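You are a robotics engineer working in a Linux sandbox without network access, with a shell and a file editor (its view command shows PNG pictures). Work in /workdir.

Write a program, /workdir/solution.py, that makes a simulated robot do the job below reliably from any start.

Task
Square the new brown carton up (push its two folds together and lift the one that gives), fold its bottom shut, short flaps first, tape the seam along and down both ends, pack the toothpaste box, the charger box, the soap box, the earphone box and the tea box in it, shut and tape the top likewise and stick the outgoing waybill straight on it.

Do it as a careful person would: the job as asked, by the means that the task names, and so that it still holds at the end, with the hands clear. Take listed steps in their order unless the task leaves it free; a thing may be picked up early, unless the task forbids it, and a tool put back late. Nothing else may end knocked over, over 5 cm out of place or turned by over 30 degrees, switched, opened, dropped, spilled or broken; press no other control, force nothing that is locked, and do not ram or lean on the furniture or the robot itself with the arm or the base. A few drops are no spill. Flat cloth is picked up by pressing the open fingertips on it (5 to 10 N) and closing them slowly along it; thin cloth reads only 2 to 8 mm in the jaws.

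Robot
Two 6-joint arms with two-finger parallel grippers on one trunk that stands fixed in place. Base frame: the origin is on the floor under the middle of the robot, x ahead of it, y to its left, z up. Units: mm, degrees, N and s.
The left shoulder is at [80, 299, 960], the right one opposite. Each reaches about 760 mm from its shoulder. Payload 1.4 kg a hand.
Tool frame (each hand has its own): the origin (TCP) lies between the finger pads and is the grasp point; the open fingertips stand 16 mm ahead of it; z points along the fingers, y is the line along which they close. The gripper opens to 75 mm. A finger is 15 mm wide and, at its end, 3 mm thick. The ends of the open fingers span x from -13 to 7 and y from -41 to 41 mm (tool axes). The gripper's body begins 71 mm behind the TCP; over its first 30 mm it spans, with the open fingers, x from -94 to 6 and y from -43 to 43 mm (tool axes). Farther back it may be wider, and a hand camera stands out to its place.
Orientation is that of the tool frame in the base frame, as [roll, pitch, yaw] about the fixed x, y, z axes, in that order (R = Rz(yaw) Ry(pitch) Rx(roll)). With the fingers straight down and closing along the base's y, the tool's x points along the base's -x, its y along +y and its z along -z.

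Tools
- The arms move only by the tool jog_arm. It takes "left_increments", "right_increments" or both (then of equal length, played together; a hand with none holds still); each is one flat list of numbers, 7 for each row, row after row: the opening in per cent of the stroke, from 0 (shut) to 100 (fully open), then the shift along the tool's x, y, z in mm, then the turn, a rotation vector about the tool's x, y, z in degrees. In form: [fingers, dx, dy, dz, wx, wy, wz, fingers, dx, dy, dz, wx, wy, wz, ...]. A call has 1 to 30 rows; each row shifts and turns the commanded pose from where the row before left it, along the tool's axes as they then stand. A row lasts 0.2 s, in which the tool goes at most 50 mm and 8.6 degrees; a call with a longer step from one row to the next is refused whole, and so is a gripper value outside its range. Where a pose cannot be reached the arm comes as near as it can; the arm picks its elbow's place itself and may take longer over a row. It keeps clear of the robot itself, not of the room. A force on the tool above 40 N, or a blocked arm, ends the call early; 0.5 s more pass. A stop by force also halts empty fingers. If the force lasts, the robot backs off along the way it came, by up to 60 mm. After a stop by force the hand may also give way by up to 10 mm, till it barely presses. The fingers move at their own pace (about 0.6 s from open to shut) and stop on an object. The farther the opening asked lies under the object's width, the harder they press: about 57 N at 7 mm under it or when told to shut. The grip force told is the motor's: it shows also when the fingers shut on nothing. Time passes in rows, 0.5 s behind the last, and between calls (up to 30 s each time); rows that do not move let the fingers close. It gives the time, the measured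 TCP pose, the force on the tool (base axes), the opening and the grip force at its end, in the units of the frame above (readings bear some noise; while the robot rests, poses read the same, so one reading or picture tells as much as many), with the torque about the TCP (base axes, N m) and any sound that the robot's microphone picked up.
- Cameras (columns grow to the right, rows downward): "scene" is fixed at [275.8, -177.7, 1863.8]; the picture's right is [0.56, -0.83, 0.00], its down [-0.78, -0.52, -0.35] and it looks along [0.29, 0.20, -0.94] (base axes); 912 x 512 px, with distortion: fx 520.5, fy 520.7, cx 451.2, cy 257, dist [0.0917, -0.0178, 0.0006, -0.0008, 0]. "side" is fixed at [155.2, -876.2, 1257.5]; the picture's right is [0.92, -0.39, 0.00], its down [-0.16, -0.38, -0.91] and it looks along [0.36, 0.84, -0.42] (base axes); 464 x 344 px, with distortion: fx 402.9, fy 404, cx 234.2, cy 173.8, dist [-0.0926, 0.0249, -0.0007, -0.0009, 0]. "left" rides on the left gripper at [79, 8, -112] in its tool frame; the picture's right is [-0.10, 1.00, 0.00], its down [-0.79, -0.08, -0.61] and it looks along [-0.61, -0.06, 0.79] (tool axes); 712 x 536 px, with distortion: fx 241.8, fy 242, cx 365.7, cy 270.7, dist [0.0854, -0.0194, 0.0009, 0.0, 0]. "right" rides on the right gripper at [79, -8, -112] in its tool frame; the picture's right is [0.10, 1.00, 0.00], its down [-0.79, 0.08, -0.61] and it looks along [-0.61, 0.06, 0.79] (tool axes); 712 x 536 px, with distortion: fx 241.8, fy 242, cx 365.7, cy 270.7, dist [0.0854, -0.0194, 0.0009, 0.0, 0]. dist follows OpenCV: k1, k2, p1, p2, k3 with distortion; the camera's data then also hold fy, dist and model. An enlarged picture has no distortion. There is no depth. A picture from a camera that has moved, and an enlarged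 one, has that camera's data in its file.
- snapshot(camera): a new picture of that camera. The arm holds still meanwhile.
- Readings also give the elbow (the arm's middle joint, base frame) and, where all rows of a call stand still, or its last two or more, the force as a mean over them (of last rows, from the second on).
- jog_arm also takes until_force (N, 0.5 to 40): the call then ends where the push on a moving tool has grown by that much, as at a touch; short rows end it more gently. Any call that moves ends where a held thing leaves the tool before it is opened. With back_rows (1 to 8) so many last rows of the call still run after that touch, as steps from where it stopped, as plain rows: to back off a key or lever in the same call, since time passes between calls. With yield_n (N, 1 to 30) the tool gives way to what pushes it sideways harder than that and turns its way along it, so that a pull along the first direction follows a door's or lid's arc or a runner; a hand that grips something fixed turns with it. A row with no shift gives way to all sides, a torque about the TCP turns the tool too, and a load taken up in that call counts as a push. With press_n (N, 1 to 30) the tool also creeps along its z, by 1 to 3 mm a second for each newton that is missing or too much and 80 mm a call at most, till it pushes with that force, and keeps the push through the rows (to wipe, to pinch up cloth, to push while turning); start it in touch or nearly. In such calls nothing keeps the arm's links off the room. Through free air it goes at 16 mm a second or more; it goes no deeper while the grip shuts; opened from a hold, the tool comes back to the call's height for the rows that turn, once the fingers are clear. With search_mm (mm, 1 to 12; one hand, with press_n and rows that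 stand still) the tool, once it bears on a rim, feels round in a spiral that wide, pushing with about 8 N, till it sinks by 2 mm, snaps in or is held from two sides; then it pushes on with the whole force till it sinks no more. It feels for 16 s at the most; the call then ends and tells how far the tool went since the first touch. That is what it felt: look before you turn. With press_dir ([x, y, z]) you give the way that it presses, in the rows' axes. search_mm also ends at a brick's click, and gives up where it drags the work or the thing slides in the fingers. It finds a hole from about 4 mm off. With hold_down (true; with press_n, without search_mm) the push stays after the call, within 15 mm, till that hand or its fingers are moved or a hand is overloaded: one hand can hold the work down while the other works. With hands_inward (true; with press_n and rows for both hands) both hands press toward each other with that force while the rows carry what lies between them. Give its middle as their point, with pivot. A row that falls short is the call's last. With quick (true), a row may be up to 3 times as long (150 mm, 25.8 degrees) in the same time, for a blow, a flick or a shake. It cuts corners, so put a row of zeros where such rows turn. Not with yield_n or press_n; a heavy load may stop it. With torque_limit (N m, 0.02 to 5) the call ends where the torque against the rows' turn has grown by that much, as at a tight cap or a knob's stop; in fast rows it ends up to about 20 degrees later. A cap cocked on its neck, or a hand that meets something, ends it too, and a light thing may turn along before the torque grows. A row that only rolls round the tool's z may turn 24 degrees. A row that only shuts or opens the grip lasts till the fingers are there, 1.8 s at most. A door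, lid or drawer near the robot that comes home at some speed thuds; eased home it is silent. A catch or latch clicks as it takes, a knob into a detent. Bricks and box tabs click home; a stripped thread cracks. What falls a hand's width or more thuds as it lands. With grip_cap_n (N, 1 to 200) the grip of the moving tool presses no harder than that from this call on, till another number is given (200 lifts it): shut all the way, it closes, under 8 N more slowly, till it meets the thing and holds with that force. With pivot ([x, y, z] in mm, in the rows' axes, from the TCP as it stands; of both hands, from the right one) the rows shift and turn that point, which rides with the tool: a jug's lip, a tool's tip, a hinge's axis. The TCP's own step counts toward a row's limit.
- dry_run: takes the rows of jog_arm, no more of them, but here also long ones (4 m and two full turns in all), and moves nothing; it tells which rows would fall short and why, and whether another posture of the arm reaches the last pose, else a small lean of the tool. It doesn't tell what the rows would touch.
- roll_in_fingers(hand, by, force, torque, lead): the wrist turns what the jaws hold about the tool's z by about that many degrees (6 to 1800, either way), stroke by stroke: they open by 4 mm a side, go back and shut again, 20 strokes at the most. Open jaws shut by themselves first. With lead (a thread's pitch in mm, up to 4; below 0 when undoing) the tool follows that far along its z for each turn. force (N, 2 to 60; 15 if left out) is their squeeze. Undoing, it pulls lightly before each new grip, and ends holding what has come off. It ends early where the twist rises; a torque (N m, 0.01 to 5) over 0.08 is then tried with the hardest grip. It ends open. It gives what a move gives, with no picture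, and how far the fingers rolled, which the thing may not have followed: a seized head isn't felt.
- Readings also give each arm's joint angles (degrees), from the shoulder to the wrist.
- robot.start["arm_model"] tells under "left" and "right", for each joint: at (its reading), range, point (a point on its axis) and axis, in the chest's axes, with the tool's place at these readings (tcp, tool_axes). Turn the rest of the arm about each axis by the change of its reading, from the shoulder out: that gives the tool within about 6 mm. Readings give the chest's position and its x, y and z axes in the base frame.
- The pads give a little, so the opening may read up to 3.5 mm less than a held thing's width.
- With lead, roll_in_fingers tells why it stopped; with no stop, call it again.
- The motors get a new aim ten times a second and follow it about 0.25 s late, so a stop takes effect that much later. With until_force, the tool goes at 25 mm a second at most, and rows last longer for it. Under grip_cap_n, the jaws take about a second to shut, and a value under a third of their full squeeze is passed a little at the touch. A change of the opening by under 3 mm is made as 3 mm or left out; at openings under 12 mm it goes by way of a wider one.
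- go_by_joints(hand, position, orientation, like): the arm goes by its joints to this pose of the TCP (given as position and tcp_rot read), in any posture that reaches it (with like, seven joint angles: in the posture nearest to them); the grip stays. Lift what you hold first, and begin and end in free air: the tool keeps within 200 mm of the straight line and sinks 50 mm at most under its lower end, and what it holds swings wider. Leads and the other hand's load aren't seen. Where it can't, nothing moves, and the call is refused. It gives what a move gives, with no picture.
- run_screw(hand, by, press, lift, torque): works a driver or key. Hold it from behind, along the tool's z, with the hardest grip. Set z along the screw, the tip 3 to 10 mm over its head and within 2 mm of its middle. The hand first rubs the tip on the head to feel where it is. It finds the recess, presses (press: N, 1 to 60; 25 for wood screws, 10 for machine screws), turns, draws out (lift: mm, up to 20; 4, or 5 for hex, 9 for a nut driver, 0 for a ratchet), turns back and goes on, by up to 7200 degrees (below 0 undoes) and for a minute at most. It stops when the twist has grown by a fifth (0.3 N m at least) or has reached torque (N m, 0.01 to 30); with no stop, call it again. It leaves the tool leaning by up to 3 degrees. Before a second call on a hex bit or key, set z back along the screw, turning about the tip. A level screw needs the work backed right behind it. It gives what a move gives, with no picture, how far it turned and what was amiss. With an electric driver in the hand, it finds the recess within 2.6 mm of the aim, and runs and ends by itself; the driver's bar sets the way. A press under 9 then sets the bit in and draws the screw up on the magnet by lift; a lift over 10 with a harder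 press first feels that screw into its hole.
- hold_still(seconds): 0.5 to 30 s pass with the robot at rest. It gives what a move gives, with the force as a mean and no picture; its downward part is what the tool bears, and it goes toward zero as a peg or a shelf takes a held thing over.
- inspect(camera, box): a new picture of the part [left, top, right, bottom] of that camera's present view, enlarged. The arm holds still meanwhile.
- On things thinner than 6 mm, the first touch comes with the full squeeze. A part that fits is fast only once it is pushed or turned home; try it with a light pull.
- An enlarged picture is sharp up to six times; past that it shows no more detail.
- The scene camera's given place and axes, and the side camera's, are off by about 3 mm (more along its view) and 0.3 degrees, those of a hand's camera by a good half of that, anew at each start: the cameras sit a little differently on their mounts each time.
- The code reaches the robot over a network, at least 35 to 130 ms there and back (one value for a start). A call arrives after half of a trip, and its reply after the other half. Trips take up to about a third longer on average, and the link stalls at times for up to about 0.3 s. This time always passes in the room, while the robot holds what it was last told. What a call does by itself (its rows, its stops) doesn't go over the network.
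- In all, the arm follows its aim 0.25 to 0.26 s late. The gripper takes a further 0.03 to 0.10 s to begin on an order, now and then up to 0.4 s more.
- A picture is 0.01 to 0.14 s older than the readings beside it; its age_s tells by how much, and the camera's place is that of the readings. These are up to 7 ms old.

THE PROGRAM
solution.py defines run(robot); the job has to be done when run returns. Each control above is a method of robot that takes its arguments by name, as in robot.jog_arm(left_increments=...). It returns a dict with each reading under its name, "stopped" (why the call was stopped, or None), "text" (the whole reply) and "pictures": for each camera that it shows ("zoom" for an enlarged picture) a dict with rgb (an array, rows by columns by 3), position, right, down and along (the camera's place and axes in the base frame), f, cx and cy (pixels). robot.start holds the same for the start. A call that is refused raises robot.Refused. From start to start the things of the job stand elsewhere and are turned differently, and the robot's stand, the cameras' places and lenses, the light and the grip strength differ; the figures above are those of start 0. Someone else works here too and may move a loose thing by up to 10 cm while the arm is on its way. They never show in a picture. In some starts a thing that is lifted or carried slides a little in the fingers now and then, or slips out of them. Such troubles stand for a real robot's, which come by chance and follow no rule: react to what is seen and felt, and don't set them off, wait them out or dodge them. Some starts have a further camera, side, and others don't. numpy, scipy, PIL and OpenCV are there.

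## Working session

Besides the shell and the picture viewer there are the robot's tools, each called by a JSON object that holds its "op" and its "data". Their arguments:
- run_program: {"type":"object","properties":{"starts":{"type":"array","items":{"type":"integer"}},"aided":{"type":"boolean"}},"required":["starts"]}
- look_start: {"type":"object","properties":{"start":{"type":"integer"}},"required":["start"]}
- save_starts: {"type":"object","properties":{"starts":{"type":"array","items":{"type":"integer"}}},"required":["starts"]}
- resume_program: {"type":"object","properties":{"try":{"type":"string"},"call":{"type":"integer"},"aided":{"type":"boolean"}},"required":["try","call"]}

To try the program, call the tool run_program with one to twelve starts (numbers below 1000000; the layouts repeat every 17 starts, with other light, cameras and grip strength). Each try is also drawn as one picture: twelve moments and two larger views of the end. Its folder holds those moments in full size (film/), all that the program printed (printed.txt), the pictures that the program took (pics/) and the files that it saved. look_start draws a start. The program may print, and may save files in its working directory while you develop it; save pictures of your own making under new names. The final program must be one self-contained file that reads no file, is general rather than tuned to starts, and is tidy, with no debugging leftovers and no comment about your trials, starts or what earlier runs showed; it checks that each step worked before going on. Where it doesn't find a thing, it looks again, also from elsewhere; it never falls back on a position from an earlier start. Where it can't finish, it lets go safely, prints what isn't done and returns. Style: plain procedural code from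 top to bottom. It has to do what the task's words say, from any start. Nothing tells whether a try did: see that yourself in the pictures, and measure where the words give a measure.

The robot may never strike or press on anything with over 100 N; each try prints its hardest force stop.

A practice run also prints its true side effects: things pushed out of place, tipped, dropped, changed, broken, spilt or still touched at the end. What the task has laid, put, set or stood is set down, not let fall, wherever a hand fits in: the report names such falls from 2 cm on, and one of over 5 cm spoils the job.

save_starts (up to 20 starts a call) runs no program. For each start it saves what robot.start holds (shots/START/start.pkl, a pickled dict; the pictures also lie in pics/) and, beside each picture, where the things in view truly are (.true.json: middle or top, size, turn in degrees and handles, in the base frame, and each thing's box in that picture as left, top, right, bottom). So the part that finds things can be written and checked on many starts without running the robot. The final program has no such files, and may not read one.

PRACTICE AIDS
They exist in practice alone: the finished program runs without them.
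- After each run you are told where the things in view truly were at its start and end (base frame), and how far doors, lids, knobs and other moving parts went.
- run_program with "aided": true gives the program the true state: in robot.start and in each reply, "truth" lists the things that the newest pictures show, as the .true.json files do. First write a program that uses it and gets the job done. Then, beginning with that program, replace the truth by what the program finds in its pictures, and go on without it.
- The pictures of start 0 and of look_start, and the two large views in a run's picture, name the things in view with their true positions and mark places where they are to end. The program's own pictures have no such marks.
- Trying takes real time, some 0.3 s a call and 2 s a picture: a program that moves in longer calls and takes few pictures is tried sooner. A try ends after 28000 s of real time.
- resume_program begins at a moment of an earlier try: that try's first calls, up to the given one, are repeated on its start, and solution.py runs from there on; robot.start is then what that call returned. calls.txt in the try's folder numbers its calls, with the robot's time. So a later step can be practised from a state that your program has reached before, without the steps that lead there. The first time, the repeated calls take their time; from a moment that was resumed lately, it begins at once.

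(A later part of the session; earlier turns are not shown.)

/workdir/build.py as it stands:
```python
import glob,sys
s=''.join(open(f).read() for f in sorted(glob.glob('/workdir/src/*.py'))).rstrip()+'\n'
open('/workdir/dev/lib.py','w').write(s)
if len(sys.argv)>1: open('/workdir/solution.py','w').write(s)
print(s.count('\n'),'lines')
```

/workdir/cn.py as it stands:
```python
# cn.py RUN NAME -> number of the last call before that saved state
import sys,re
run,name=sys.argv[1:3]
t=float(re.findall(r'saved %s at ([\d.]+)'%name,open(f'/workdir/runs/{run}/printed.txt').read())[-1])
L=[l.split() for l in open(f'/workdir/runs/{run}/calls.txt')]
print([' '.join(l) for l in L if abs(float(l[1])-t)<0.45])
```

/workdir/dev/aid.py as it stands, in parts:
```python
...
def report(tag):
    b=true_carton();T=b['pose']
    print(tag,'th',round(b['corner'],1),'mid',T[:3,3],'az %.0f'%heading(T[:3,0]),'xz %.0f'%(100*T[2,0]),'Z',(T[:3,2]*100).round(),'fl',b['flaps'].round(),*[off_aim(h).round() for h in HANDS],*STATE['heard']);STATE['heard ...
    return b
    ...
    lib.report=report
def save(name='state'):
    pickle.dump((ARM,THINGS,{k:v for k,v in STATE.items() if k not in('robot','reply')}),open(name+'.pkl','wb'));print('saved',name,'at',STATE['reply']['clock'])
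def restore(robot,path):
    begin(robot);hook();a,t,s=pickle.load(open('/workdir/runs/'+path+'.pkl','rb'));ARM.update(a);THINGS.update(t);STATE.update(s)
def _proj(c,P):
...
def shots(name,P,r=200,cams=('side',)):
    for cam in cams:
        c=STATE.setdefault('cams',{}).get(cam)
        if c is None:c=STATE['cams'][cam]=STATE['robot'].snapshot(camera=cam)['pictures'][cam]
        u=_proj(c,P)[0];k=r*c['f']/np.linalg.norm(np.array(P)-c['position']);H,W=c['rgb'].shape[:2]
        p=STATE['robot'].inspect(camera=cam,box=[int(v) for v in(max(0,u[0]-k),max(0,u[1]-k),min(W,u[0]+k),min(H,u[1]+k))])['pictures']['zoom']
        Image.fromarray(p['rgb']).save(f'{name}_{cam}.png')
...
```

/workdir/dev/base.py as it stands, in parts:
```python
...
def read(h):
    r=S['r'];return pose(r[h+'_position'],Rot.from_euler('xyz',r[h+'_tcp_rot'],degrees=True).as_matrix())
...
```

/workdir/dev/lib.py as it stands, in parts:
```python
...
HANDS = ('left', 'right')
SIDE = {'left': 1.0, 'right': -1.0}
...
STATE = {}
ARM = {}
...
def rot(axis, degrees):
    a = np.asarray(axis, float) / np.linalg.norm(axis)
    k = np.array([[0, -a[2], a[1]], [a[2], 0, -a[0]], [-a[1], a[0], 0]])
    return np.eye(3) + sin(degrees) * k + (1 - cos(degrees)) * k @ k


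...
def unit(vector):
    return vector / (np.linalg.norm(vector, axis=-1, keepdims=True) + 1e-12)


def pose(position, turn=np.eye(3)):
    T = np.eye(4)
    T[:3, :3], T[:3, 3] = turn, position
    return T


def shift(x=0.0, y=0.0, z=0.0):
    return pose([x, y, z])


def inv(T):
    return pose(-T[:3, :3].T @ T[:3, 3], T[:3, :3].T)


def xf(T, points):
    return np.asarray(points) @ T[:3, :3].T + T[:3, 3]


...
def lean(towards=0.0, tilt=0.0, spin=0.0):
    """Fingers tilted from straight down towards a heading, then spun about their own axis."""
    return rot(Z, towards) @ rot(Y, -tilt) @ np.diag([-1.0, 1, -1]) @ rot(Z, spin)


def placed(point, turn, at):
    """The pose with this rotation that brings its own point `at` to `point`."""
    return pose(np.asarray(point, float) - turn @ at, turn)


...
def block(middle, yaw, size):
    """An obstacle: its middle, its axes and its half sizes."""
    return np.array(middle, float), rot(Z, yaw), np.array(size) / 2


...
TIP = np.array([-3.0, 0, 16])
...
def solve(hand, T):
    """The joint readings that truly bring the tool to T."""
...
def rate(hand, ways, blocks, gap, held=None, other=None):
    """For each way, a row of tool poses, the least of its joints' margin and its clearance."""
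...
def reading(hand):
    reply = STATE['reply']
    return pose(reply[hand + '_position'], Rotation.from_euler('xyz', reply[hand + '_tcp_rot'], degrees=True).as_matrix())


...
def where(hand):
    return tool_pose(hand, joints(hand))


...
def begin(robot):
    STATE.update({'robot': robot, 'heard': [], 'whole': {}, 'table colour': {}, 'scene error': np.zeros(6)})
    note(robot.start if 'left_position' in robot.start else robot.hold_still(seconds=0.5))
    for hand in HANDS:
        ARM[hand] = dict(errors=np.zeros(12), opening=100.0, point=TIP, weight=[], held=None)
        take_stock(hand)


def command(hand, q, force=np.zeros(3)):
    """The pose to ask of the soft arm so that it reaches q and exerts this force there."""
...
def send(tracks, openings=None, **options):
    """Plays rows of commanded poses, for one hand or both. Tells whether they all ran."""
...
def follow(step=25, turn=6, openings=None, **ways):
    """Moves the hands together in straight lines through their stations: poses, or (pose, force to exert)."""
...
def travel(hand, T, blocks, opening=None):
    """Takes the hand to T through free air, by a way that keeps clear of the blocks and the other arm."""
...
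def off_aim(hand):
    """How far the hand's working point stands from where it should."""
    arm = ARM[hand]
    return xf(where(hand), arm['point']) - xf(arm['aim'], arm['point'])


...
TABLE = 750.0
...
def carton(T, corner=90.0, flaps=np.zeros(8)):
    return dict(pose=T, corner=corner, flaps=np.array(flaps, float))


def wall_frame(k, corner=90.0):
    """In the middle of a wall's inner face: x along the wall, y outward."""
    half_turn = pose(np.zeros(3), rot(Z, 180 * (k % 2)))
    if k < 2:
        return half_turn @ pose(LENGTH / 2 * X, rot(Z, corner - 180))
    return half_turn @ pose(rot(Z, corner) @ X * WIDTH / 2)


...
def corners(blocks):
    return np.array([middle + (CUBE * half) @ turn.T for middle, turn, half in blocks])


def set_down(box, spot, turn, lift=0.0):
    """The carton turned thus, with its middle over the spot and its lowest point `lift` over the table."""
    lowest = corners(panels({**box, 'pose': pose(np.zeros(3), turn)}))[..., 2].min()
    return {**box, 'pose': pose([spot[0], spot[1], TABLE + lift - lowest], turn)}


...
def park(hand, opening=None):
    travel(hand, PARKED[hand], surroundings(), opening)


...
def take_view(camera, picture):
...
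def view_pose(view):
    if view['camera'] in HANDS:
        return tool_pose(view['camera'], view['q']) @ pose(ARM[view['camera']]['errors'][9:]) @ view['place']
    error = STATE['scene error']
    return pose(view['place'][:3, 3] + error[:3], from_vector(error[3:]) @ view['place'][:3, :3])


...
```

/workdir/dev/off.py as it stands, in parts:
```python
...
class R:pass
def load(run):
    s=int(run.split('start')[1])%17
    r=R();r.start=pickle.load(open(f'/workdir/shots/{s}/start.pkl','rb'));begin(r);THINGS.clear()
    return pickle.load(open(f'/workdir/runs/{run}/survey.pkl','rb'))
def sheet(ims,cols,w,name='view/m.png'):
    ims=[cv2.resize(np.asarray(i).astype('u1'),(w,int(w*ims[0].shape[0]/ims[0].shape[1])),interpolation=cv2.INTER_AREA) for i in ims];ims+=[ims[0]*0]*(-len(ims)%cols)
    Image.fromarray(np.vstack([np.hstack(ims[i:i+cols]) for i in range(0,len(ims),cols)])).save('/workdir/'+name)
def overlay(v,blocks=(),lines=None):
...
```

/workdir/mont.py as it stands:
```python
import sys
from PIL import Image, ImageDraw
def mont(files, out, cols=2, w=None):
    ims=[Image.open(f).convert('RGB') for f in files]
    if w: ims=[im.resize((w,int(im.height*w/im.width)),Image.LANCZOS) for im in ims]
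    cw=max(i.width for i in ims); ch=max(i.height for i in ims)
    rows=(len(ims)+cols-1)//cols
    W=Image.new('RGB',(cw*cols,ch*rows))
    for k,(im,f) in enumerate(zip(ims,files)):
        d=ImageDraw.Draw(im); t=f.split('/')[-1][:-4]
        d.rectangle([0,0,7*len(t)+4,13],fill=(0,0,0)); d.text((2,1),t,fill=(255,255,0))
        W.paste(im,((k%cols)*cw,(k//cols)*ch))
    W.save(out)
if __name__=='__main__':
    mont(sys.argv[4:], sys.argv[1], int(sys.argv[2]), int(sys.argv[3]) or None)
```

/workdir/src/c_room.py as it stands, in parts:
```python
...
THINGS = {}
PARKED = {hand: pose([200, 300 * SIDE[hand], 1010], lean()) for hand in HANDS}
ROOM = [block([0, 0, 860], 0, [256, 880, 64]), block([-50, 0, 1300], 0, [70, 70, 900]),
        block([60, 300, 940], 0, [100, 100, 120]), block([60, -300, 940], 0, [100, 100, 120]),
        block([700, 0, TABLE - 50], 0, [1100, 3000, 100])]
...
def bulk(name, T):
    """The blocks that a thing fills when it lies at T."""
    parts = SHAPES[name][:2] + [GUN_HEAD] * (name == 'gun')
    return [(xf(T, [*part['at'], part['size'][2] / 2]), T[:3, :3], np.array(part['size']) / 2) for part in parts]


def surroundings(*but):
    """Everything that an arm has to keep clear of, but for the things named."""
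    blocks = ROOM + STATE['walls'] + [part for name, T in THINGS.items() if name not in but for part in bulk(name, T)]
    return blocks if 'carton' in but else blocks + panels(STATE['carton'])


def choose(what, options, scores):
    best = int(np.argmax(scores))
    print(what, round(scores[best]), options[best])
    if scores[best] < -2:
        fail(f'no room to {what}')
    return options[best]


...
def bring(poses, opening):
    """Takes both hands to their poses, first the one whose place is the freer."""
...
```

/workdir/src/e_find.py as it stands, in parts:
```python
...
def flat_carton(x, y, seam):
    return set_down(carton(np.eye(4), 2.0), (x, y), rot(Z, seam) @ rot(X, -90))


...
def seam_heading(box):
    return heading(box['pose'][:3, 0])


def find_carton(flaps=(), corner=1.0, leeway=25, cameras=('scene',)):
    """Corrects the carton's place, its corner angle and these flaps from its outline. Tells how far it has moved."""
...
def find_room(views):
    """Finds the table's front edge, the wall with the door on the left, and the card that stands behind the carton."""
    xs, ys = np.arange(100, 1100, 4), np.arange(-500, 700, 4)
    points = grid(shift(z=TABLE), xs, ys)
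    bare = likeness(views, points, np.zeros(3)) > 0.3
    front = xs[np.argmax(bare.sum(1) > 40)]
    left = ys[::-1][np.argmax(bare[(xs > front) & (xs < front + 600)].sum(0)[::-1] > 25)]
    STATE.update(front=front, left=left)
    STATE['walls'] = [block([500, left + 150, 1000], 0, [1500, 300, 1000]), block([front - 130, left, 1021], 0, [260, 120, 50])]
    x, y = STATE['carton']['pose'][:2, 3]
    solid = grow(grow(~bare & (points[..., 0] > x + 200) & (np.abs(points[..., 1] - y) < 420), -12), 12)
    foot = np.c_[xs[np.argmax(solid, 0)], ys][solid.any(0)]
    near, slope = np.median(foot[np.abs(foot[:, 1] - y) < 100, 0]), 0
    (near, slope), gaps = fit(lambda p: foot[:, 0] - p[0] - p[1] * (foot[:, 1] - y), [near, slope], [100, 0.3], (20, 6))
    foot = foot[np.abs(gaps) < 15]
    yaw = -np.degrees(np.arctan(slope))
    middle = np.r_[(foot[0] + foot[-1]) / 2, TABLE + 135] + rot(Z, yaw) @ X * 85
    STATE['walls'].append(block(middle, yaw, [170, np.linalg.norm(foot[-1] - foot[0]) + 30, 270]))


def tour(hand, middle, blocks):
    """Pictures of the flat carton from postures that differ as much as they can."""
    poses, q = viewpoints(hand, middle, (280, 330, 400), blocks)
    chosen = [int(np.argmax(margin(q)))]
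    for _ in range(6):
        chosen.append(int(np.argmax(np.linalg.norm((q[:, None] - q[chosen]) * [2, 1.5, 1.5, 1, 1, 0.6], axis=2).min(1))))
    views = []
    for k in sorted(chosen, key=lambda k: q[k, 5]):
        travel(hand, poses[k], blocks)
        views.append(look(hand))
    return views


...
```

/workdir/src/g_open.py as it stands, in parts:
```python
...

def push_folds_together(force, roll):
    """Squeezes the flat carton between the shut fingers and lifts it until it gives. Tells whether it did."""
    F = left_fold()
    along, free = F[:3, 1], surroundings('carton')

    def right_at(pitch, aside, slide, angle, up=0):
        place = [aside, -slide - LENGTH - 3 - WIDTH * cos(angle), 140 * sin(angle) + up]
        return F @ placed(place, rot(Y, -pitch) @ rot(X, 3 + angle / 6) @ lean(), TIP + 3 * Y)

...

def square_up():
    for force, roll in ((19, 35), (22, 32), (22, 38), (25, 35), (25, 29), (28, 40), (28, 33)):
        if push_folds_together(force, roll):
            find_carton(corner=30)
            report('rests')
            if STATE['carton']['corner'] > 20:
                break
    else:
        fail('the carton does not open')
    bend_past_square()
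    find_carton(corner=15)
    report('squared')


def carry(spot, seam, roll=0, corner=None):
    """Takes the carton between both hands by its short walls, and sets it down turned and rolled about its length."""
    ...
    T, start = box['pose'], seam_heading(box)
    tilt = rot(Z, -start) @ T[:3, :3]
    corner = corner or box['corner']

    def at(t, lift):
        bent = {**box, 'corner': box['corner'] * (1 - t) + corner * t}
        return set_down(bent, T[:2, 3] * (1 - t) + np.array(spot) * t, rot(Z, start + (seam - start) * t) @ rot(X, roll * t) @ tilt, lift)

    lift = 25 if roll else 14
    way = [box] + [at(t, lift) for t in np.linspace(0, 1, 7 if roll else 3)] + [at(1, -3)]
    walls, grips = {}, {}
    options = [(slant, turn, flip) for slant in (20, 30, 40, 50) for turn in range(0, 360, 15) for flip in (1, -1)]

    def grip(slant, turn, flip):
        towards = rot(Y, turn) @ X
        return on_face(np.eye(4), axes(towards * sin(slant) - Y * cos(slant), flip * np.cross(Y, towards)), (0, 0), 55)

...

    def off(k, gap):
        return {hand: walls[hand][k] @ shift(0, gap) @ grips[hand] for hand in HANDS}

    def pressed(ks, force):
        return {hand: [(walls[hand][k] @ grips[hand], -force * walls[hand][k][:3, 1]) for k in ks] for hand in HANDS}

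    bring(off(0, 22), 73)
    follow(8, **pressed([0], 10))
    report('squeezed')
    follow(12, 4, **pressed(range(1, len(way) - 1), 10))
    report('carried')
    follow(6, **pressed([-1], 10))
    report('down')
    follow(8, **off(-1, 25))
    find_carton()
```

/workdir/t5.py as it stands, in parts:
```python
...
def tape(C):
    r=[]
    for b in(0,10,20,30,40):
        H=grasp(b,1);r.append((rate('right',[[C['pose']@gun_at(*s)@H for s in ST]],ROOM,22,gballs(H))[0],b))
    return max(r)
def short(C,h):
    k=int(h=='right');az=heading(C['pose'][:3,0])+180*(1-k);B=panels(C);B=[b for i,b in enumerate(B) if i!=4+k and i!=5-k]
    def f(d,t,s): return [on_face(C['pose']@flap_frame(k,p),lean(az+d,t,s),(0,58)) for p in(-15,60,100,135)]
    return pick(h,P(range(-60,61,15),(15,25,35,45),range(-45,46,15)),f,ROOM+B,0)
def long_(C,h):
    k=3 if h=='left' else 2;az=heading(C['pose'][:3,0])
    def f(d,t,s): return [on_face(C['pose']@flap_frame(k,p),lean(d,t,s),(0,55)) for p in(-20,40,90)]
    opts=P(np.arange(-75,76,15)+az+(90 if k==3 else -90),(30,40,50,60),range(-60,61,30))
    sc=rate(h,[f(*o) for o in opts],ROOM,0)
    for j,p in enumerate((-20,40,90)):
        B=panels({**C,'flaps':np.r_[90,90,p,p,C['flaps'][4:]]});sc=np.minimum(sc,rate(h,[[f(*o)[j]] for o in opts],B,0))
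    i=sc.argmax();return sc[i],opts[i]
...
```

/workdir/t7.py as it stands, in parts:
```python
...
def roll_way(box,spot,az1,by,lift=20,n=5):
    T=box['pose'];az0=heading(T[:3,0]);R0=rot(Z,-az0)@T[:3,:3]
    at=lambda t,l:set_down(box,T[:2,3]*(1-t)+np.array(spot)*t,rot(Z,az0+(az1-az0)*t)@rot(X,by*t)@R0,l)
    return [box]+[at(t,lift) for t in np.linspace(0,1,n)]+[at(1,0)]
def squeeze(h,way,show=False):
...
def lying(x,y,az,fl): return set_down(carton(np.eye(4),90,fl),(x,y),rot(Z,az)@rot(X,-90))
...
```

```bash
cd /workdir; cat > t10.py <<'EOF'
import sys; sys.path.insert(0,'/workdir/dev')
from off import *
ims=[]
for s in(9,2,4,12):
    r=R();r.start=pickle.load(open(f'/workdir/shots/{s}/start.pkl','rb'));begin(r)
    v=take_view('scene',r.start['pictures']['scene']);print(s,view_pose(v)[:3,3])
    im=overlay(v,ROOM[:1]+ROOM[2:4]);ims.append(im)
for s in range(17):
    r=R();r.start=pickle.load(open(f'/workdir/shots/{s}/start.pkl','rb'));begin(r)
    if 'side' in r.start['pictures'] and len(ims)<6:
        v=take_view('side',r.start['pictures']['side']);print(s,view_pose(v)[:3,3]);ims.append(cv2.resize(overlay(v,ROOM[:1]+ROOM[2:4]),(912,512)))
sheet([np.clip(i*1.5,0,255) for i in ims],2,640)
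EOF
python t10.py
```

```text
9 [ -32.6  -76.8 1830.9]
2 [ 325.6   65.5 1889.2]
4 [ 611.9  -29.5 1876.9]
12 [ 497.   -47.4 1884.5]
0 [ 155.2 -876.2 1257.5]
1 [ 811.8 -805.4 1246.6]
```

View /workdir/view/m.png

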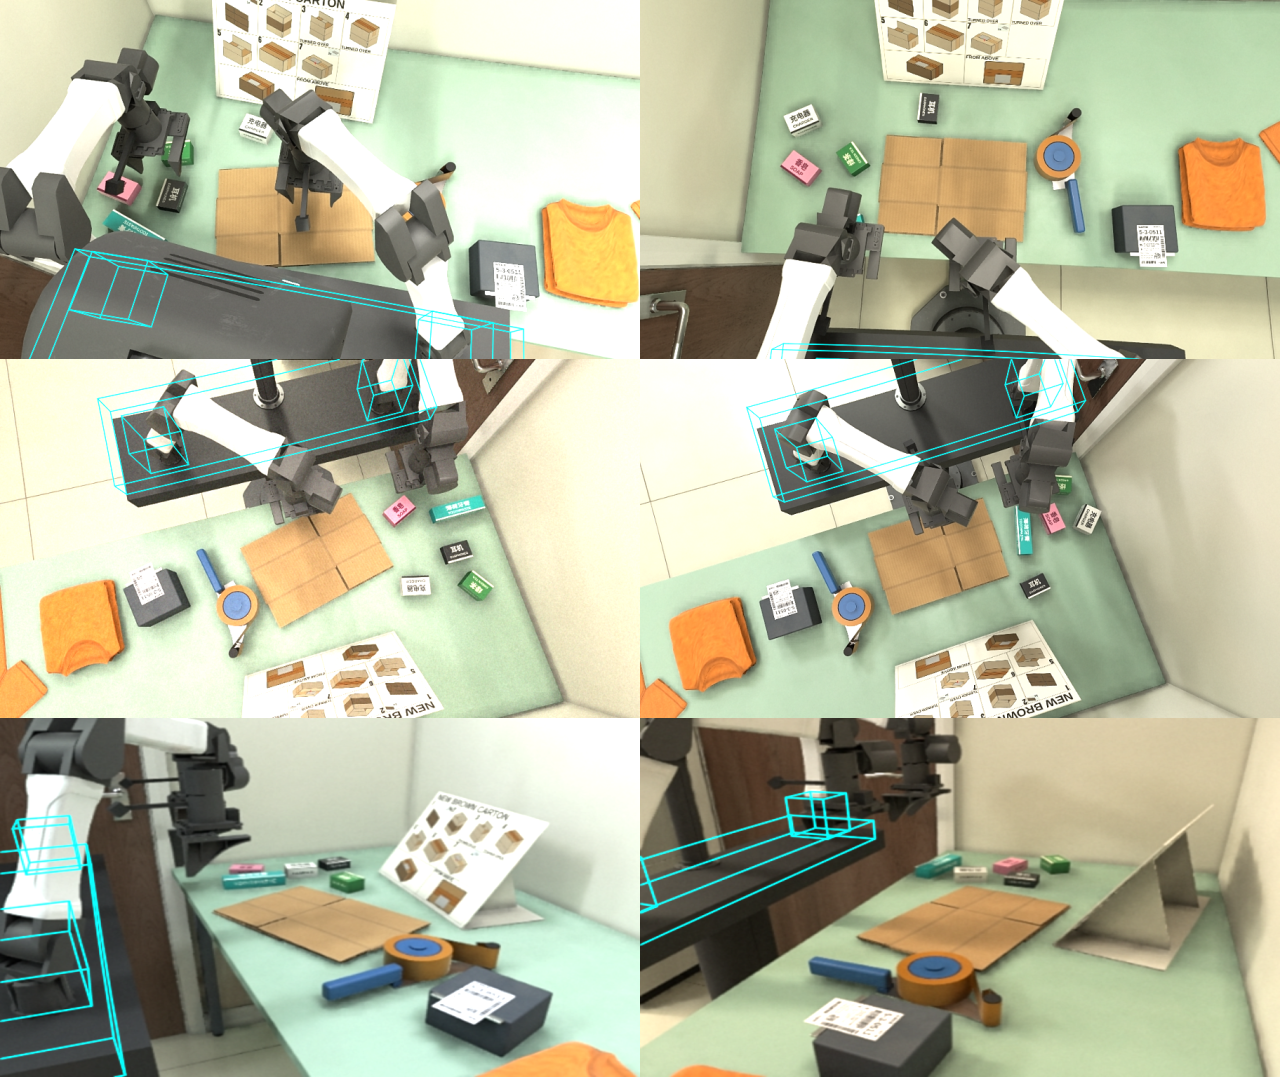

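```bash
cd /workdir; python - <<'EOF'
p='/workdir/src/c_room.py';s=open(p).read()
s=s.replace("block([0, 0, 860], 0, [256, 880, 64])","block([20, 0, 815], 0, [292, 900, 90])")
s=s.replace("block([60, 300, 940], 0, [100, 100, 120]), block([60, -300, 940], 0, [100, 100, 120])","block([60, 300, 920], 0, [100, 100, 160]), block([60, -300, 920], 0, [100, 100, 160])")
s=s.replace('''def choose(what''','''def room_for(blocks, *but):
    """How far these blocks, seen from above, stay from the things on the table."""
    gaps = [1e3]
    for middle, turn, half in [part for name, T in THINGS.items() if name not in but for part in bulk(name, T)]:
        cloud = corners(blocks).reshape(-1, 3)[:, :2].astype('f4')
        hull = cv2.convexHull(cloud)
        edge = [middle + turn @ (half * [a, b, 0]) for a in np.linspace(-1, 1, 5) for b in np.linspace(-1, 1, 5)]
        gaps += [-cv2.pointPolygonTest(hull, point[:2].tolist(), True) for point in edge]
    return min(gaps)


def choose(what''')
open(p,'w').write(s)
p='/workdir/src/e_find.py';s=open(p).read()
a=s.index("    yaw = -np.degrees(np.arctan(slope))");b=s.index("def tour")
s=s[:a]+'''    card = pose(np.r_[(foot[0] + foot[-1]) / 2, TABLE], rot(Z, -np.degrees(np.arctan(slope))) @ rot(Y, 30))
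    STATE['walls'].append((xf(card, [50, 0, 170]), card[:3, :3], np.array([50, np.linalg.norm(foot[-1] - foot[0]) / 2 + 10, 170])))


'''+s[b:]
open(p,'w').write(s)
p='/workdir/src/g_open.py';s=open(p).read()
s=s.replace('''def push_folds_together''','''def slide_flat_carton():
    """Slides the flat carton under two fingertips to where both arms are strong, square to the robot."""
    box = STATE['carton']
    now = np.r_[box['pose'][:2, 3], seam_heading(box)]
    best = np.array([max(375, STATE['front'] + 90), 20, 90])
    sites = [np.array([x, y, seam]) for x in best[0] + np.arange(-45, 61, 15) for y in now[1] + np.arange(-30, 31, 10) for seam in (83, 90, 97)]

    def sheet(site):
        return [block([*site[:2], TABLE], site[2], [374, 252, 10])]

    site = choose('lay the carton', sites, [50 + min(20, room_for(sheet(site))) + min(0, room_for(sheet((site + now) / 2)))
                                            - np.abs(site - best) @ [0.3, 0.1, 1] for site in sites])
    if np.abs(site - now) @ [1, 1, 3] < 25:
        return
    frames = [pose([*at[:2], TABLE + 9], rot(Z, at[2] - 90)) for at in np.linspace(now, site, 3)]
    options = [(pitch, ahead) for pitch in (0, 10, 20, 30) for ahead in (-30, 0, 30)]

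    def pressing(hand, pitch, ahead):
        return [placed(xf(F, [ahead, 115 * SIDE[hand], 0]), lean(0, pitch), TIP) for F in frames]

    ways = {hand: pressing(hand, *choose('press on the carton', options, rate(hand, [pressing(hand, *o) for o in options], surroundings('carton'), 0)))
            for hand in HANDS}
    bring({hand: shift(z=25) @ ways[hand][0] for hand in HANDS}, 0)
    if find_carton(corner=0.1) > 20:
        return slide_flat_carton()
    pull = {hand: 2 * unit(ways[hand][-1][:3, 3] - ways[hand][0][:3, 3]) for hand in HANDS}
    follow(10, **{hand: [way[0], (way[0], -6 * Z)] + [(T, pull[hand] - 6 * Z) for T in way[1:]] + [way[-1], shift(z=45) @ way[-1]]
                  for hand, way in ways.items()})
    STATE['carton'] = flat_carton(*site)
    find_carton(corner=0.1)
    report('slid')


def push_folds_together''')
s=s.replace("def square_up():\n","def square_up():\n    slide_flat_carton()\n")
open(p,'w').write(s)
p='/workdir/dev/aid.py';s=open(p).read()
s=s.replace("def save(name='state'):\n","def save(name='state'):\n    STATE.pop('last views',None)\n    for v in STATE['whole'].values():v.pop('tint',None)\n")
s=s.replace("[off_aim(h).round() for h in HANDS]","[off_aim(h).round().astype(int) for h in HANDS],'give',*[int(np.linalg.norm(ARM[h]['sent'][:3,3]-reading(h)[:3,3])) for h in HANDS]")
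s=s.replace("'fl',b['flaps'].round(),","'fl',b['flaps'].round().astype(int),").replace("'mid',T[:3,3],","T[:3,3].round().astype(int),").replace("(T[:3,2]*100).round(),","(T[:3,2]*100).round().astype(int),")
open(p,'w').write(s)
EOF
python build.py; cat > solution.py <<'EOF'
import sys; sys.path.insert(0,'/workdir/dev')
from aid import *
def run(robot):
    restore(robot,'050_start0/surveyed');THINGS['charger box']=pose([612,338,750],rot(Z,-9))
    h='right';P,R_=np.array([400,-420,750]),lean(-20,40)
    travel(h,placed(P+[0,0,30],R_,TIP),surroundings(),0)
    for f in [0,6,12,14]+list(range(15,30)):
        q=solve(h,placed(P,R_,TIP));C=command(h,q,-f*Z);good=send({h:[C]})
        print(f,good,np.linalg.norm(C[:3,3]-reading(h)[:3,3]).round(),end=';')
        if not good:break
    follow(20,right=placed(P+[0,0,60],R_,TIP))
    square_up();save()
EOF
```

```text
1163 lines
```

{"op": "resume_program", "data": {"try": "050_start0", "call": 56, "aided": true}}

```text
start 0: the program ran to its end; ended at 182 s after 55 calls; force stops 1, the hardest at 40 N; side effects: none; picture: runs/052_start0/film.png
truly, at the start (base frame, mm): new brown carton middle [505.0, 99.0, 752.0], turned -68.0 degrees; toothpaste box middle [484.0, 305.0, 767.0], turned -7.0 degrees; new brown carton inside top [463.0, 82.0, 828.0], turned -68.0 degrees; charger box middle [617.0, 342.0, 767.0], turned -9.0 degrees; soap box middle [493.0, 398.0, 765.0], turned 154.0 degrees; earphone box middle [725.0, 379.0, 764.0], turned 6.0 degrees; tea box middle [676.0, 196.0, 770.0], turned 105.0 degrees; outgoing waybill middle [545.0, -448.0, 825.0], turned -69.0 degrees; new brown carton front bottom flap middle [422.0, 66.0, 752.0], turned to 0.0 degrees (shut 90.0, open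 0.0); new brown carton left bottom flap middle [413.0, 100.0, 758.0], turned to 0.0 degrees (shut 90.0, open 0.0); new brown carton back bottom flap middle [478.0, -74.0, 761.0], turned to 0.0 degrees (shut 90.0, open 0.0); new brown carton left wall middle [492.0, 131.0, 758.0], turned to 2.0 degrees (shut 90.0, open 0.0); new brown carton right bottom flap middle [495.0, -105.0, 754.0], turned to -0.0 degrees (shut 90.0, open 0.0); door lever middle [189.0, 572.0, 1021.0], turned to -0.0 degrees (shut 0.0, open 40.0); new brown carton left top flap middle [571.0, 163.0, 758.0], turned to 0.0 degrees (shut 90.0, open 0.0); new brown carton back wall middle [560.0, -41.0, 761.0], turned to 178.0 degrees (shut 90.0, open 0.0)
truly, at the end (base frame, mm): new brown carton middle [417.0, 51.0, 752.0], turned -85.0 degrees; toothpaste box middle [484.0, 305.0, 767.0], turned -7.0 degrees; new brown carton inside top [372.0, 47.0, 828.0], turned -85.0 degrees; charger box middle [617.0, 342.0, 767.0], turned -9.0 degrees; soap box middle [493.0, 398.0, 765.0], turned 154.0 degrees; earphone box middle [725.0, 379.0, 764.0], turned 6.0 degrees; tea box middle [676.0, 196.0, 770.0], turned 105.0 degrees; outgoing waybill middle [545.0, -448.0, 825.0], turned -69.0 degrees; door lever middle [189.0, 572.0, 1021.0], turned to -0.0 degrees (shut 0.0, open 40.0); new brown carton left bottom flap middle [323.0, 148.0, 828.0], turned to 0.0 degrees (shut 90.0, open 0.0); new brown carton left wall middle [408.0, 155.0, 828.0], turned to 84.0 degrees (shut 90.0, open 0.0); new brown carton right bottom flap middle [342.0, -75.0, 828.0], turned to 0.0 degrees (shut 90.0, open 0.0); new brown carton back bottom flap middle [330.0, 28.0, 905.0], turned to 0.0 degrees (shut 90.0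, open 0.0); new brown carton back wall middle [418.0, 36.0, 905.0], turned to 96.0 degrees (shut 90.0, open 0.0); new brown carton right wall middle [427.0, -68.0, 828.0], turned to 84.0 degrees (shut 90.0, open 0.0); new brown carton left top flap middle [493.0, 161.0, 828.0], turned to 1.2 degrees (shut 90.0, open 0.0)
truly, parts that move: new brown carton front bottom flap turns from 90 (shut) to 0 (open) degrees: 0 at the start, 0 to 0.2 on the way, 0.2 at the end; new brown carton left bottom flap turns from 90 (shut) to 0 (open) degrees: 0 at the start, 0 to 0 on the way, 0 at the end; new brown carton back bottom flap turns from 90 (shut) to 0 (open) degrees: 0 at the start, 0 to 0 on the way, 0 at the end; new brown carton left wall turns from 90 (shut) to 0 (open) degrees: 2 at the start, 2 to 103.3 on the way, 84 at the end; new brown carton right bottom flap turns from 90 (shut) to 0 (open) degrees: -0 at the start, -0 to -0 on the way, 0 at the end; door lever turns from 0 (shut) to 40 (open) degrees: -0 at the start, -0 to -0 on the way, -0 at the end; new brown carton left top flap turns from 90 (shut) to 0 (open) degrees: 0 at the start, 0 to 5.6 on the way, 1.2 at the end; new brown carton back wall turns from 90 (shut) to 0 (open) degrees: 178 at the start, 45 to 178 on the way, 96 at the end
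cut short: stopped in row 1 (right hand): the force on the tool passed its limit at 40 N (the readings are from after the stop); the commanded pose is now the measured one
0 False 16.0;lay the carton 70 [398.   22.6  90. ]
press on the carton 35 (30, 30)
press on the carton 32 (30, -30)
  found [524.9  22.7 111.3   2. ] 160 0.89
  found [411.3  19.9  91.3   2. ] 160 0.94
slid th 2.0 [419  25 756] az 92 xz 0 Z [-100   -3    0] fl [0 0 0 0 0 0 0 0] [2 1 2] [2 0 4] give 9 10
reach the left fold 27 (0, 0)
reach the right fold 27 (0, 0)
  found [411.2  19.6  91.3   2. ] 160 0.99
left up th 8.3 [417  22 769] az 92 xz 11 Z [-100   -4    0] fl [0 0 0 0 0 0 0 0] [ -5 -12   5] [-1  9  0] give 67 74
right up 12 th 25.3 [417  30 786] az 95 xz 1 Z [-100   -8    0] fl [0 0 0 0 0 0 0 0] [-10 -10   1] [ 7 11  5] give 50 73
open th 98.2 [418  73 829] az 93 xz 1 Z [-100   -5    0] fl [0 0 0 0 2 0 0 0] [ 3 20  3] [ 3 19  7] give 35 12
  found [411.1 -19.9  92.2  39. ] 160 0.84
rests th 38.0 [419 -14 800] az 93 xz 0 Z [-100   -5    0] fl [0 0 0 0 1 0 0 0] [-3  2 -5] [ 0  1 -3] give 10 10
reach the left fold 39 0
reach the right fold 37 32
square th 101.5 [418  63 829] az 95 xz 1 Z [-100   -8    0] fl [0 0 0 0 6 0 0 0] [-5  2  3] [ 3  7 11] give 15 53
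over th 135.0 [421 117 806] az 95 xz -0 Z [-100   -8    0] fl [0 0 0 0 6 0 0 0] [ 3  1 -2] [ 8  4 15] give 9 39
  found [410.7  36.1  93.9  84.9] 160 0.99
squared th 84.0 [417  43 828] az 95 xz -0 Z [-100   -8    0] fl [0 0 0 0 1 0 0 0] [ 2  1 -2] [3 0 6] give 8 5
saved state at 181.2
```

```bash
cd /workdir; sed -i 's/^ROBOT=.*$//; s/^ROOM=ROBOT+.*$/ROOM=ROOM+[block([500,690,1000],0,[1500,300,1000]),block([130,530,1021],0,[200,120,50])]/' t5.py; cat > t11.py <<'EOF'
from t7 import *
fl=[90]*4+[0]*4
for az in(90,100,110,120):
  for x in(350,390,430):
    y=-10 if az<105 else -25;o=[]
    for up in(0,1):
        C=site(x,y,az,up);o+=['T%d/%d'%tape(C)]+['%s%d'%(n,r[0]) for n,r in(('sl',short(C,'left')),('sr',short(C,'right')),('Ll',long_(C,'left')),('Lr',long_(C,'right')))]+['|']
    way=roll_way(lying(x,35,92,np.zeros(8)),(x,y),az,90);o+=['stand',[squeeze(h,way)[0] for h in HANDS]]
    b=set_down(carton(np.eye(4),90,fl),(x,y),rot(Z,az))
    for by in(90,-90):
        way=roll_way(b,(x,0),92,by);w2=roll_way(way[-1],(x,y),az,by);o+=[by,[squeeze(h,w)[0] for w in(way,w2) for h in HANDS]]
    print(az,x,*o)
EOF
python t11.py
```

```text
90 350 T3/0 sl20 sr19 Ll12 Lr29 | T0/0 sl28 sr28 Ll17 Lr29 | stand [14, 12] 90 [17, 16, 8, 13] -90 [16, 15, 11, 8]
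90 390 T-14/20 sl19 sr19 Ll5 Lr29 | T5/0 sl28 sr28 Ll12 Lr29 | stand [20, 15] 90 [20, 21, 10, 15] -90 [13, 17, 9, 7]
90 430 T-14/20 sl19 sr19 Ll-14 Lr29 | T-14/30 sl28 sr28 Ll4 Lr29 | stand [16, 14] 90 [22, 16, 16, 16] -90 [17, 14, 12, 10]
100 350 T15/0 sl26 sr19 Ll17 Lr29 | T-4/0 sl28 sr28 Ll19 Lr29 | stand [11, 3] 90 [5, 18, 11, 11] -90 [10, 4, 5, 12]
100 390 T20/0 sl24 sr17 Ll16 Lr29 | T13/10 sl28 sr24 Ll19 Lr29 | stand [11, -1] 90 [9, 18, 14, 6] -90 [11, 3, 8, 17]
100 430 T24/0 sl21 sr16 Ll8 Lr29 | T16/0 sl28 sr21 Ll17 Lr29 | stand [17, 2] 90 [12, 22, 19, 4] -90 [17, 4, 6, 10]
110 350 T18/0 sl28 sr16 Ll20 Lr29 | T5/0 sl28 sr21 Ll21 Lr27 | stand [12, -11] 90 [3, 21, 11, -2] -90 [11, -7, -2, 20]
110 390 T25/0 sl28 sr15 Ll17 Lr29 | T14/0 sl28 sr21 Ll21 Lr28 | stand [16, -10] 90 [6, 23, 13, -4] -90 [17, -10, 0, 14]
110 430 T31/0 sl28 sr12 Ll14 Lr29 | T24/10 sl28 sr18 Ll19 Lr29 | stand [19, -16] 90 [7, 24, 19, -7] -90 [19, -16, -2, 15]
120 350 T24/0 sl28 sr14 Ll21 Lr29 | T14/0 sl28 sr20 Ll25 Lr26 | stand [11, -19] 90 [9, 21, 10, -14] -90 [10, -19, -1, 20]
120 390 T32/0 sl28 sr11 Ll20 Lr29 | T22/0 sl28 sr18 Ll21 Lr27 | stand [18, -25] 90 [9, 18, 17, -18] -90 [18, -26, 0, 14]
120 430 T39/0 sl28 sr8 Ll19 Lr29 | T31/10 sl28 sr16 Ll21 Lr27 | stand [20, -25] 90 [9, 18, 20, -22] -90 [23, -25, -1, 12]
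```

```bash
cd /workdir; python cn.py 052_start0 state; python - <<'EOF'
p='/workdir/src/g_open.py';s=open(p).read()
s=s.replace('''    follow(8, **off(-1, 25))
    find_carton()
''','''    follow(8, **off(-1, 25))
    STATE['carton'] = at(1, 0)
    for hand in HANDS:
        park(hand)
    find_carton(corner=5)
    report('stands')
''')
open(p,'w').write(s)
EOF
python build.py; cat > solution.py <<'EOF'
import sys; sys.path.insert(0,'/workdir/dev')
from aid import *
def rep(tag):
    report(tag)
    if tag in('squeezed','carried'):shots(tag+str(len(N)),[410,20,870],230,('side',));N.append(0)
N=[]
def run(robot):
    restore(robot,'052_start0/state');lib.report=rep
    carry((415,10),92,90,90);save('up')
    carry((420,-20),108,0,92);save()
EOF
```

```text
['108 181.2 s jog_arm', '109 181.3 s inspect']
1167 lines
```

{"op": "resume_program", "data": {"try": "052_start0", "call": 108, "aided": true}}

```text
start 0: the program ran to its end; ended at 242 s after 45 calls; force stops 1, the hardest at 40 N; side effects: none; picture: runs/053_start0/film.png
truly, at the start (base frame, mm): new brown carton middle [505.0, 99.0, 752.0], turned -68.0 degrees; toothpaste box middle [484.0, 305.0, 767.0], turned -7.0 degrees; new brown carton inside top [463.0, 82.0, 828.0], turned -68.0 degrees; charger box middle [617.0, 342.0, 767.0], turned -9.0 degrees; soap box middle [493.0, 398.0, 765.0], turned 154.0 degrees; earphone box middle [725.0, 379.0, 764.0], turned 6.0 degrees; tea box middle [676.0, 196.0, 770.0], turned 105.0 degrees; outgoing waybill middle [545.0, -448.0, 825.0], turned -69.0 degrees; new brown carton front bottom flap middle [422.0, 66.0, 752.0], turned to 0.0 degrees (shut 90.0, open 0.0); new brown carton left bottom flap middle [413.0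, 100.0, 758.0], turned to 0.0 degrees (shut 90.0, open 0.0); new brown carton back bottom flap middle [478.0, -74.0, 761.0], turned to 0.0 degrees (shut 90.0, open 0.0); new brown carton left wall middle [492.0, 131.0, 758.0], turned to 2.0 degrees (shut 90.0, open 0.0); new brown carton right bottom flap middle [495.0, -105.0, 754.0], turned to -0.0 degrees (shut 90.0, open 0.0); door lever middle [189.0, 572.0, 1021.0], turned to -0.0 degrees (shut 0.0, open 40.0); new brown carton left top flap middle [571.0, 163.0, 758.0], turned to 0.0 degrees (shut 90.0, open 0.0); new brown carton back wall middle [560.0, -41.0, 761.0], turned to 178.0 degrees (shut 90.0, open 0.0)
truly, at the end (base frame, mm): new brown carton middle [358.0, 42.0, 752.0], turned -71.0 degrees; toothpaste box middle [473.0, 284.0, 770.0], turned -18.0 degrees; new brown carton inside top [315.0, 27.0, 828.0], turned -71.0 degrees; charger box middle [617.0, 342.0, 767.0], turned -9.0 degrees; soap box middle [493.0, 398.0, 765.0], turned 154.0 degrees; earphone box middle [725.0, 379.0, 764.0], turned 6.0 degrees; tea box middle [676.0, 196.0, 770.0], turned 105.0 degrees; outgoing waybill middle [545.0, -448.0, 825.0], turned -69.0 degrees; door lever middle [189.0, 572.0, 1021.0], turned to -0.0 degrees (shut 0.0, open 40.0); new brown carton right bottom flap middle [327.0, -128.0, 817.0], turned to 0.0 degrees (shut 90.0, open 0.0); new brown carton back bottom flap middle [299.0, -60.0, 884.0], turned to 0.0 degrees (shut 90.0, open 0.0); new brown carton left bottom flap middle [253.0, 83.0, 819.0], turned to 0.0 degrees (shut 90.0, open 0.0); new brown carton left wall middle [333.0, 111.0, 819.0], turned to 58.8 degrees (shut 90.0, open 0.0); new brown carton left top flap middle [414.0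, 139.0, 819.0], turned to 0.9 degrees (shut 90.0, open 0.0); new brown carton right wall middle [407.0, -100.0, 817.0], turned to 58.8 degrees (shut 90.0, open 0.0); new brown carton back wall middle [383.0, -31.0, 884.0], turned to 121.2 degrees (shut 90.0, open 0.0)
truly, parts that move: new brown carton front bottom flap turns from 90 (shut) to 0 (open) degrees: 0 at the start, 0 to 0.2 on the way, 0.2 at the end; new brown carton left bottom flap turns from 90 (shut) to 0 (open) degrees: 0 at the start, 0 to 0 on the way, 0 at the end; new brown carton back bottom flap turns from 90 (shut) to 0 (open) degrees: 0 at the start, 0 to 0 on the way, 0 at the end; new brown carton left wall turns from 90 (shut) to 0 (open) degrees: 2 at the start, 2 to 103.3 on the way, 58.8 at the end; new brown carton right bottom flap turns from 90 (shut) to 0 (open) degrees: -0 at the start, -0 to -0 on the way, 0 at the end; door lever turns from 0 (shut) to 40 (open) degrees: -0 at the start, -0 to -0 on the way, -0 at the end; new brown carton left top flap turns from 90 (shut) to 0 (open) degrees: 0 at the start, 0 to 5.6 on the way, 0.9 at the end; new brown carton back wall turns from 90 (shut) to 0 (open) degrees: 178 at the start, 45 to 178 on the way, 121.2 at the end
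take the carton by its ends 16 (30, 120, 1)
take the carton by its ends 9 (30, 60, 1)
squeezed th 82.3 [413  39 828] az 99 xz -1 Z [-99 -15   0] fl [0 0 0 0 1 0 0 0] [-28  -4 -15] [-4  0  4] give 28 29
carried th 42.3 [376  34 871] az 81 xz -43 Z [-99  16   0] fl [0 0 0 0 1 0 0 0] [-18 -20  -6] [-12  20   4] give 8 1
down th 39.2 [375  27 864] az 81 xz -40 Z [-99  15   0] fl [0 0 0 0 1 0 0 0] [-20 -20  -3] [-13  19   3] give 15 2
  found [399.6   0.4  89.8  87.8] 160 0.47
stands th 73.8 [378  32 826] az 82 xz -0 Z [-99  13   0] fl [0 0 0 0 1 0 0 0] [ 4  2 -2] [-1  1  0] give 9 5
saved up at 215.3
take the carton by its ends 28 (30, 90, -1)
take the carton by its ends 22 (30, 120, 1)
squeezed th 68.8 [367  27 823] az 90 xz -0 Z [-100    1    0] fl [0 0 0 0 5 2 0 0] [ -3 -11  15] [-1  2  6] give 23 18
carried th 62.4 [372   0 829] az 110 xz -6 Z [-94 -33   0] fl [0 0 0 0 1 1 0 0] [ -4 -14  12] [-6 11  4] give 22 12
down th 58.6 [373   5 818] az 110 xz -0 Z [-94 -34   0] fl [0 0 0 0 1 1 0 0] [ -2 -17  20] [-4  9  2] give 8 16
  found [410.3 -19.1 108.8  92.4] 160 0.66
stands th 58.8 [370   6 818] az 109 xz -0 Z [-94 -33   0] fl [0 0 0 0 1 1 0 0] [4 2 0] [-1  1  0] give 6 5
saved state at 241.7
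```

```bash
cd /workdir; python mont.py view/m.png 2 560 runs/053_start0/squeezed0_side.png runs/053_start0/carried1_side.png
```

```text
(no output)
```

View /workdir/view/m.png

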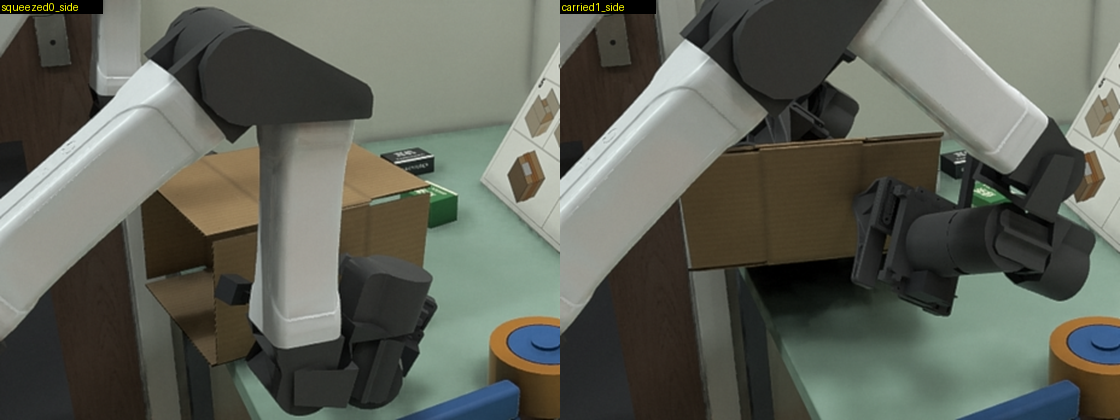

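```bash
cd /workdir; python - <<'EOF'
p='/workdir/src/g_open.py';s=open(p).read()
s=s.replace('''    follow(8, **pressed([0], 10))
    report('squeezed')
    follow(12, 4, **pressed(range(1, len(way) - 1), 10))
    report('carried')
''','''    report('near')
    follow(6, **off(0, -2))
    report('touch')
    follow(8, **pressed([0], 10))
    report('squeezed')
    for k in range(1, len(way) - 1):
        follow(12, 4, **pressed([k], 10))
        report('carried')
''').replace("lift = 25 if roll else 14","lift = 35 if roll else 18")
open(p,'w').write(s)
EOF
python build.py; cat > solution.py <<'EOF'
import sys; sys.path.insert(0,'/workdir/dev')
from aid import *
def rep(tag):
    b=report(tag)
    print('    ',*[xf(inv(b['pose']@wall_frame(k,b['corner']))@where(h),[[0,s*29,16] for s in(-1,1)]).round().astype(int).tolist() for k,h in enumerate(HANDS)])
    if tag in('squeezed','carried'):shots('p'+str(len(N)),[410,20,870],260,('side','scene'));N.append(0)
N=[]
def run(robot):
    restore(robot,'052_start0/state');lib.report=rep
    carry((415,10),92,90,90);save('up')
EOF
```

```text
1171 lines
```

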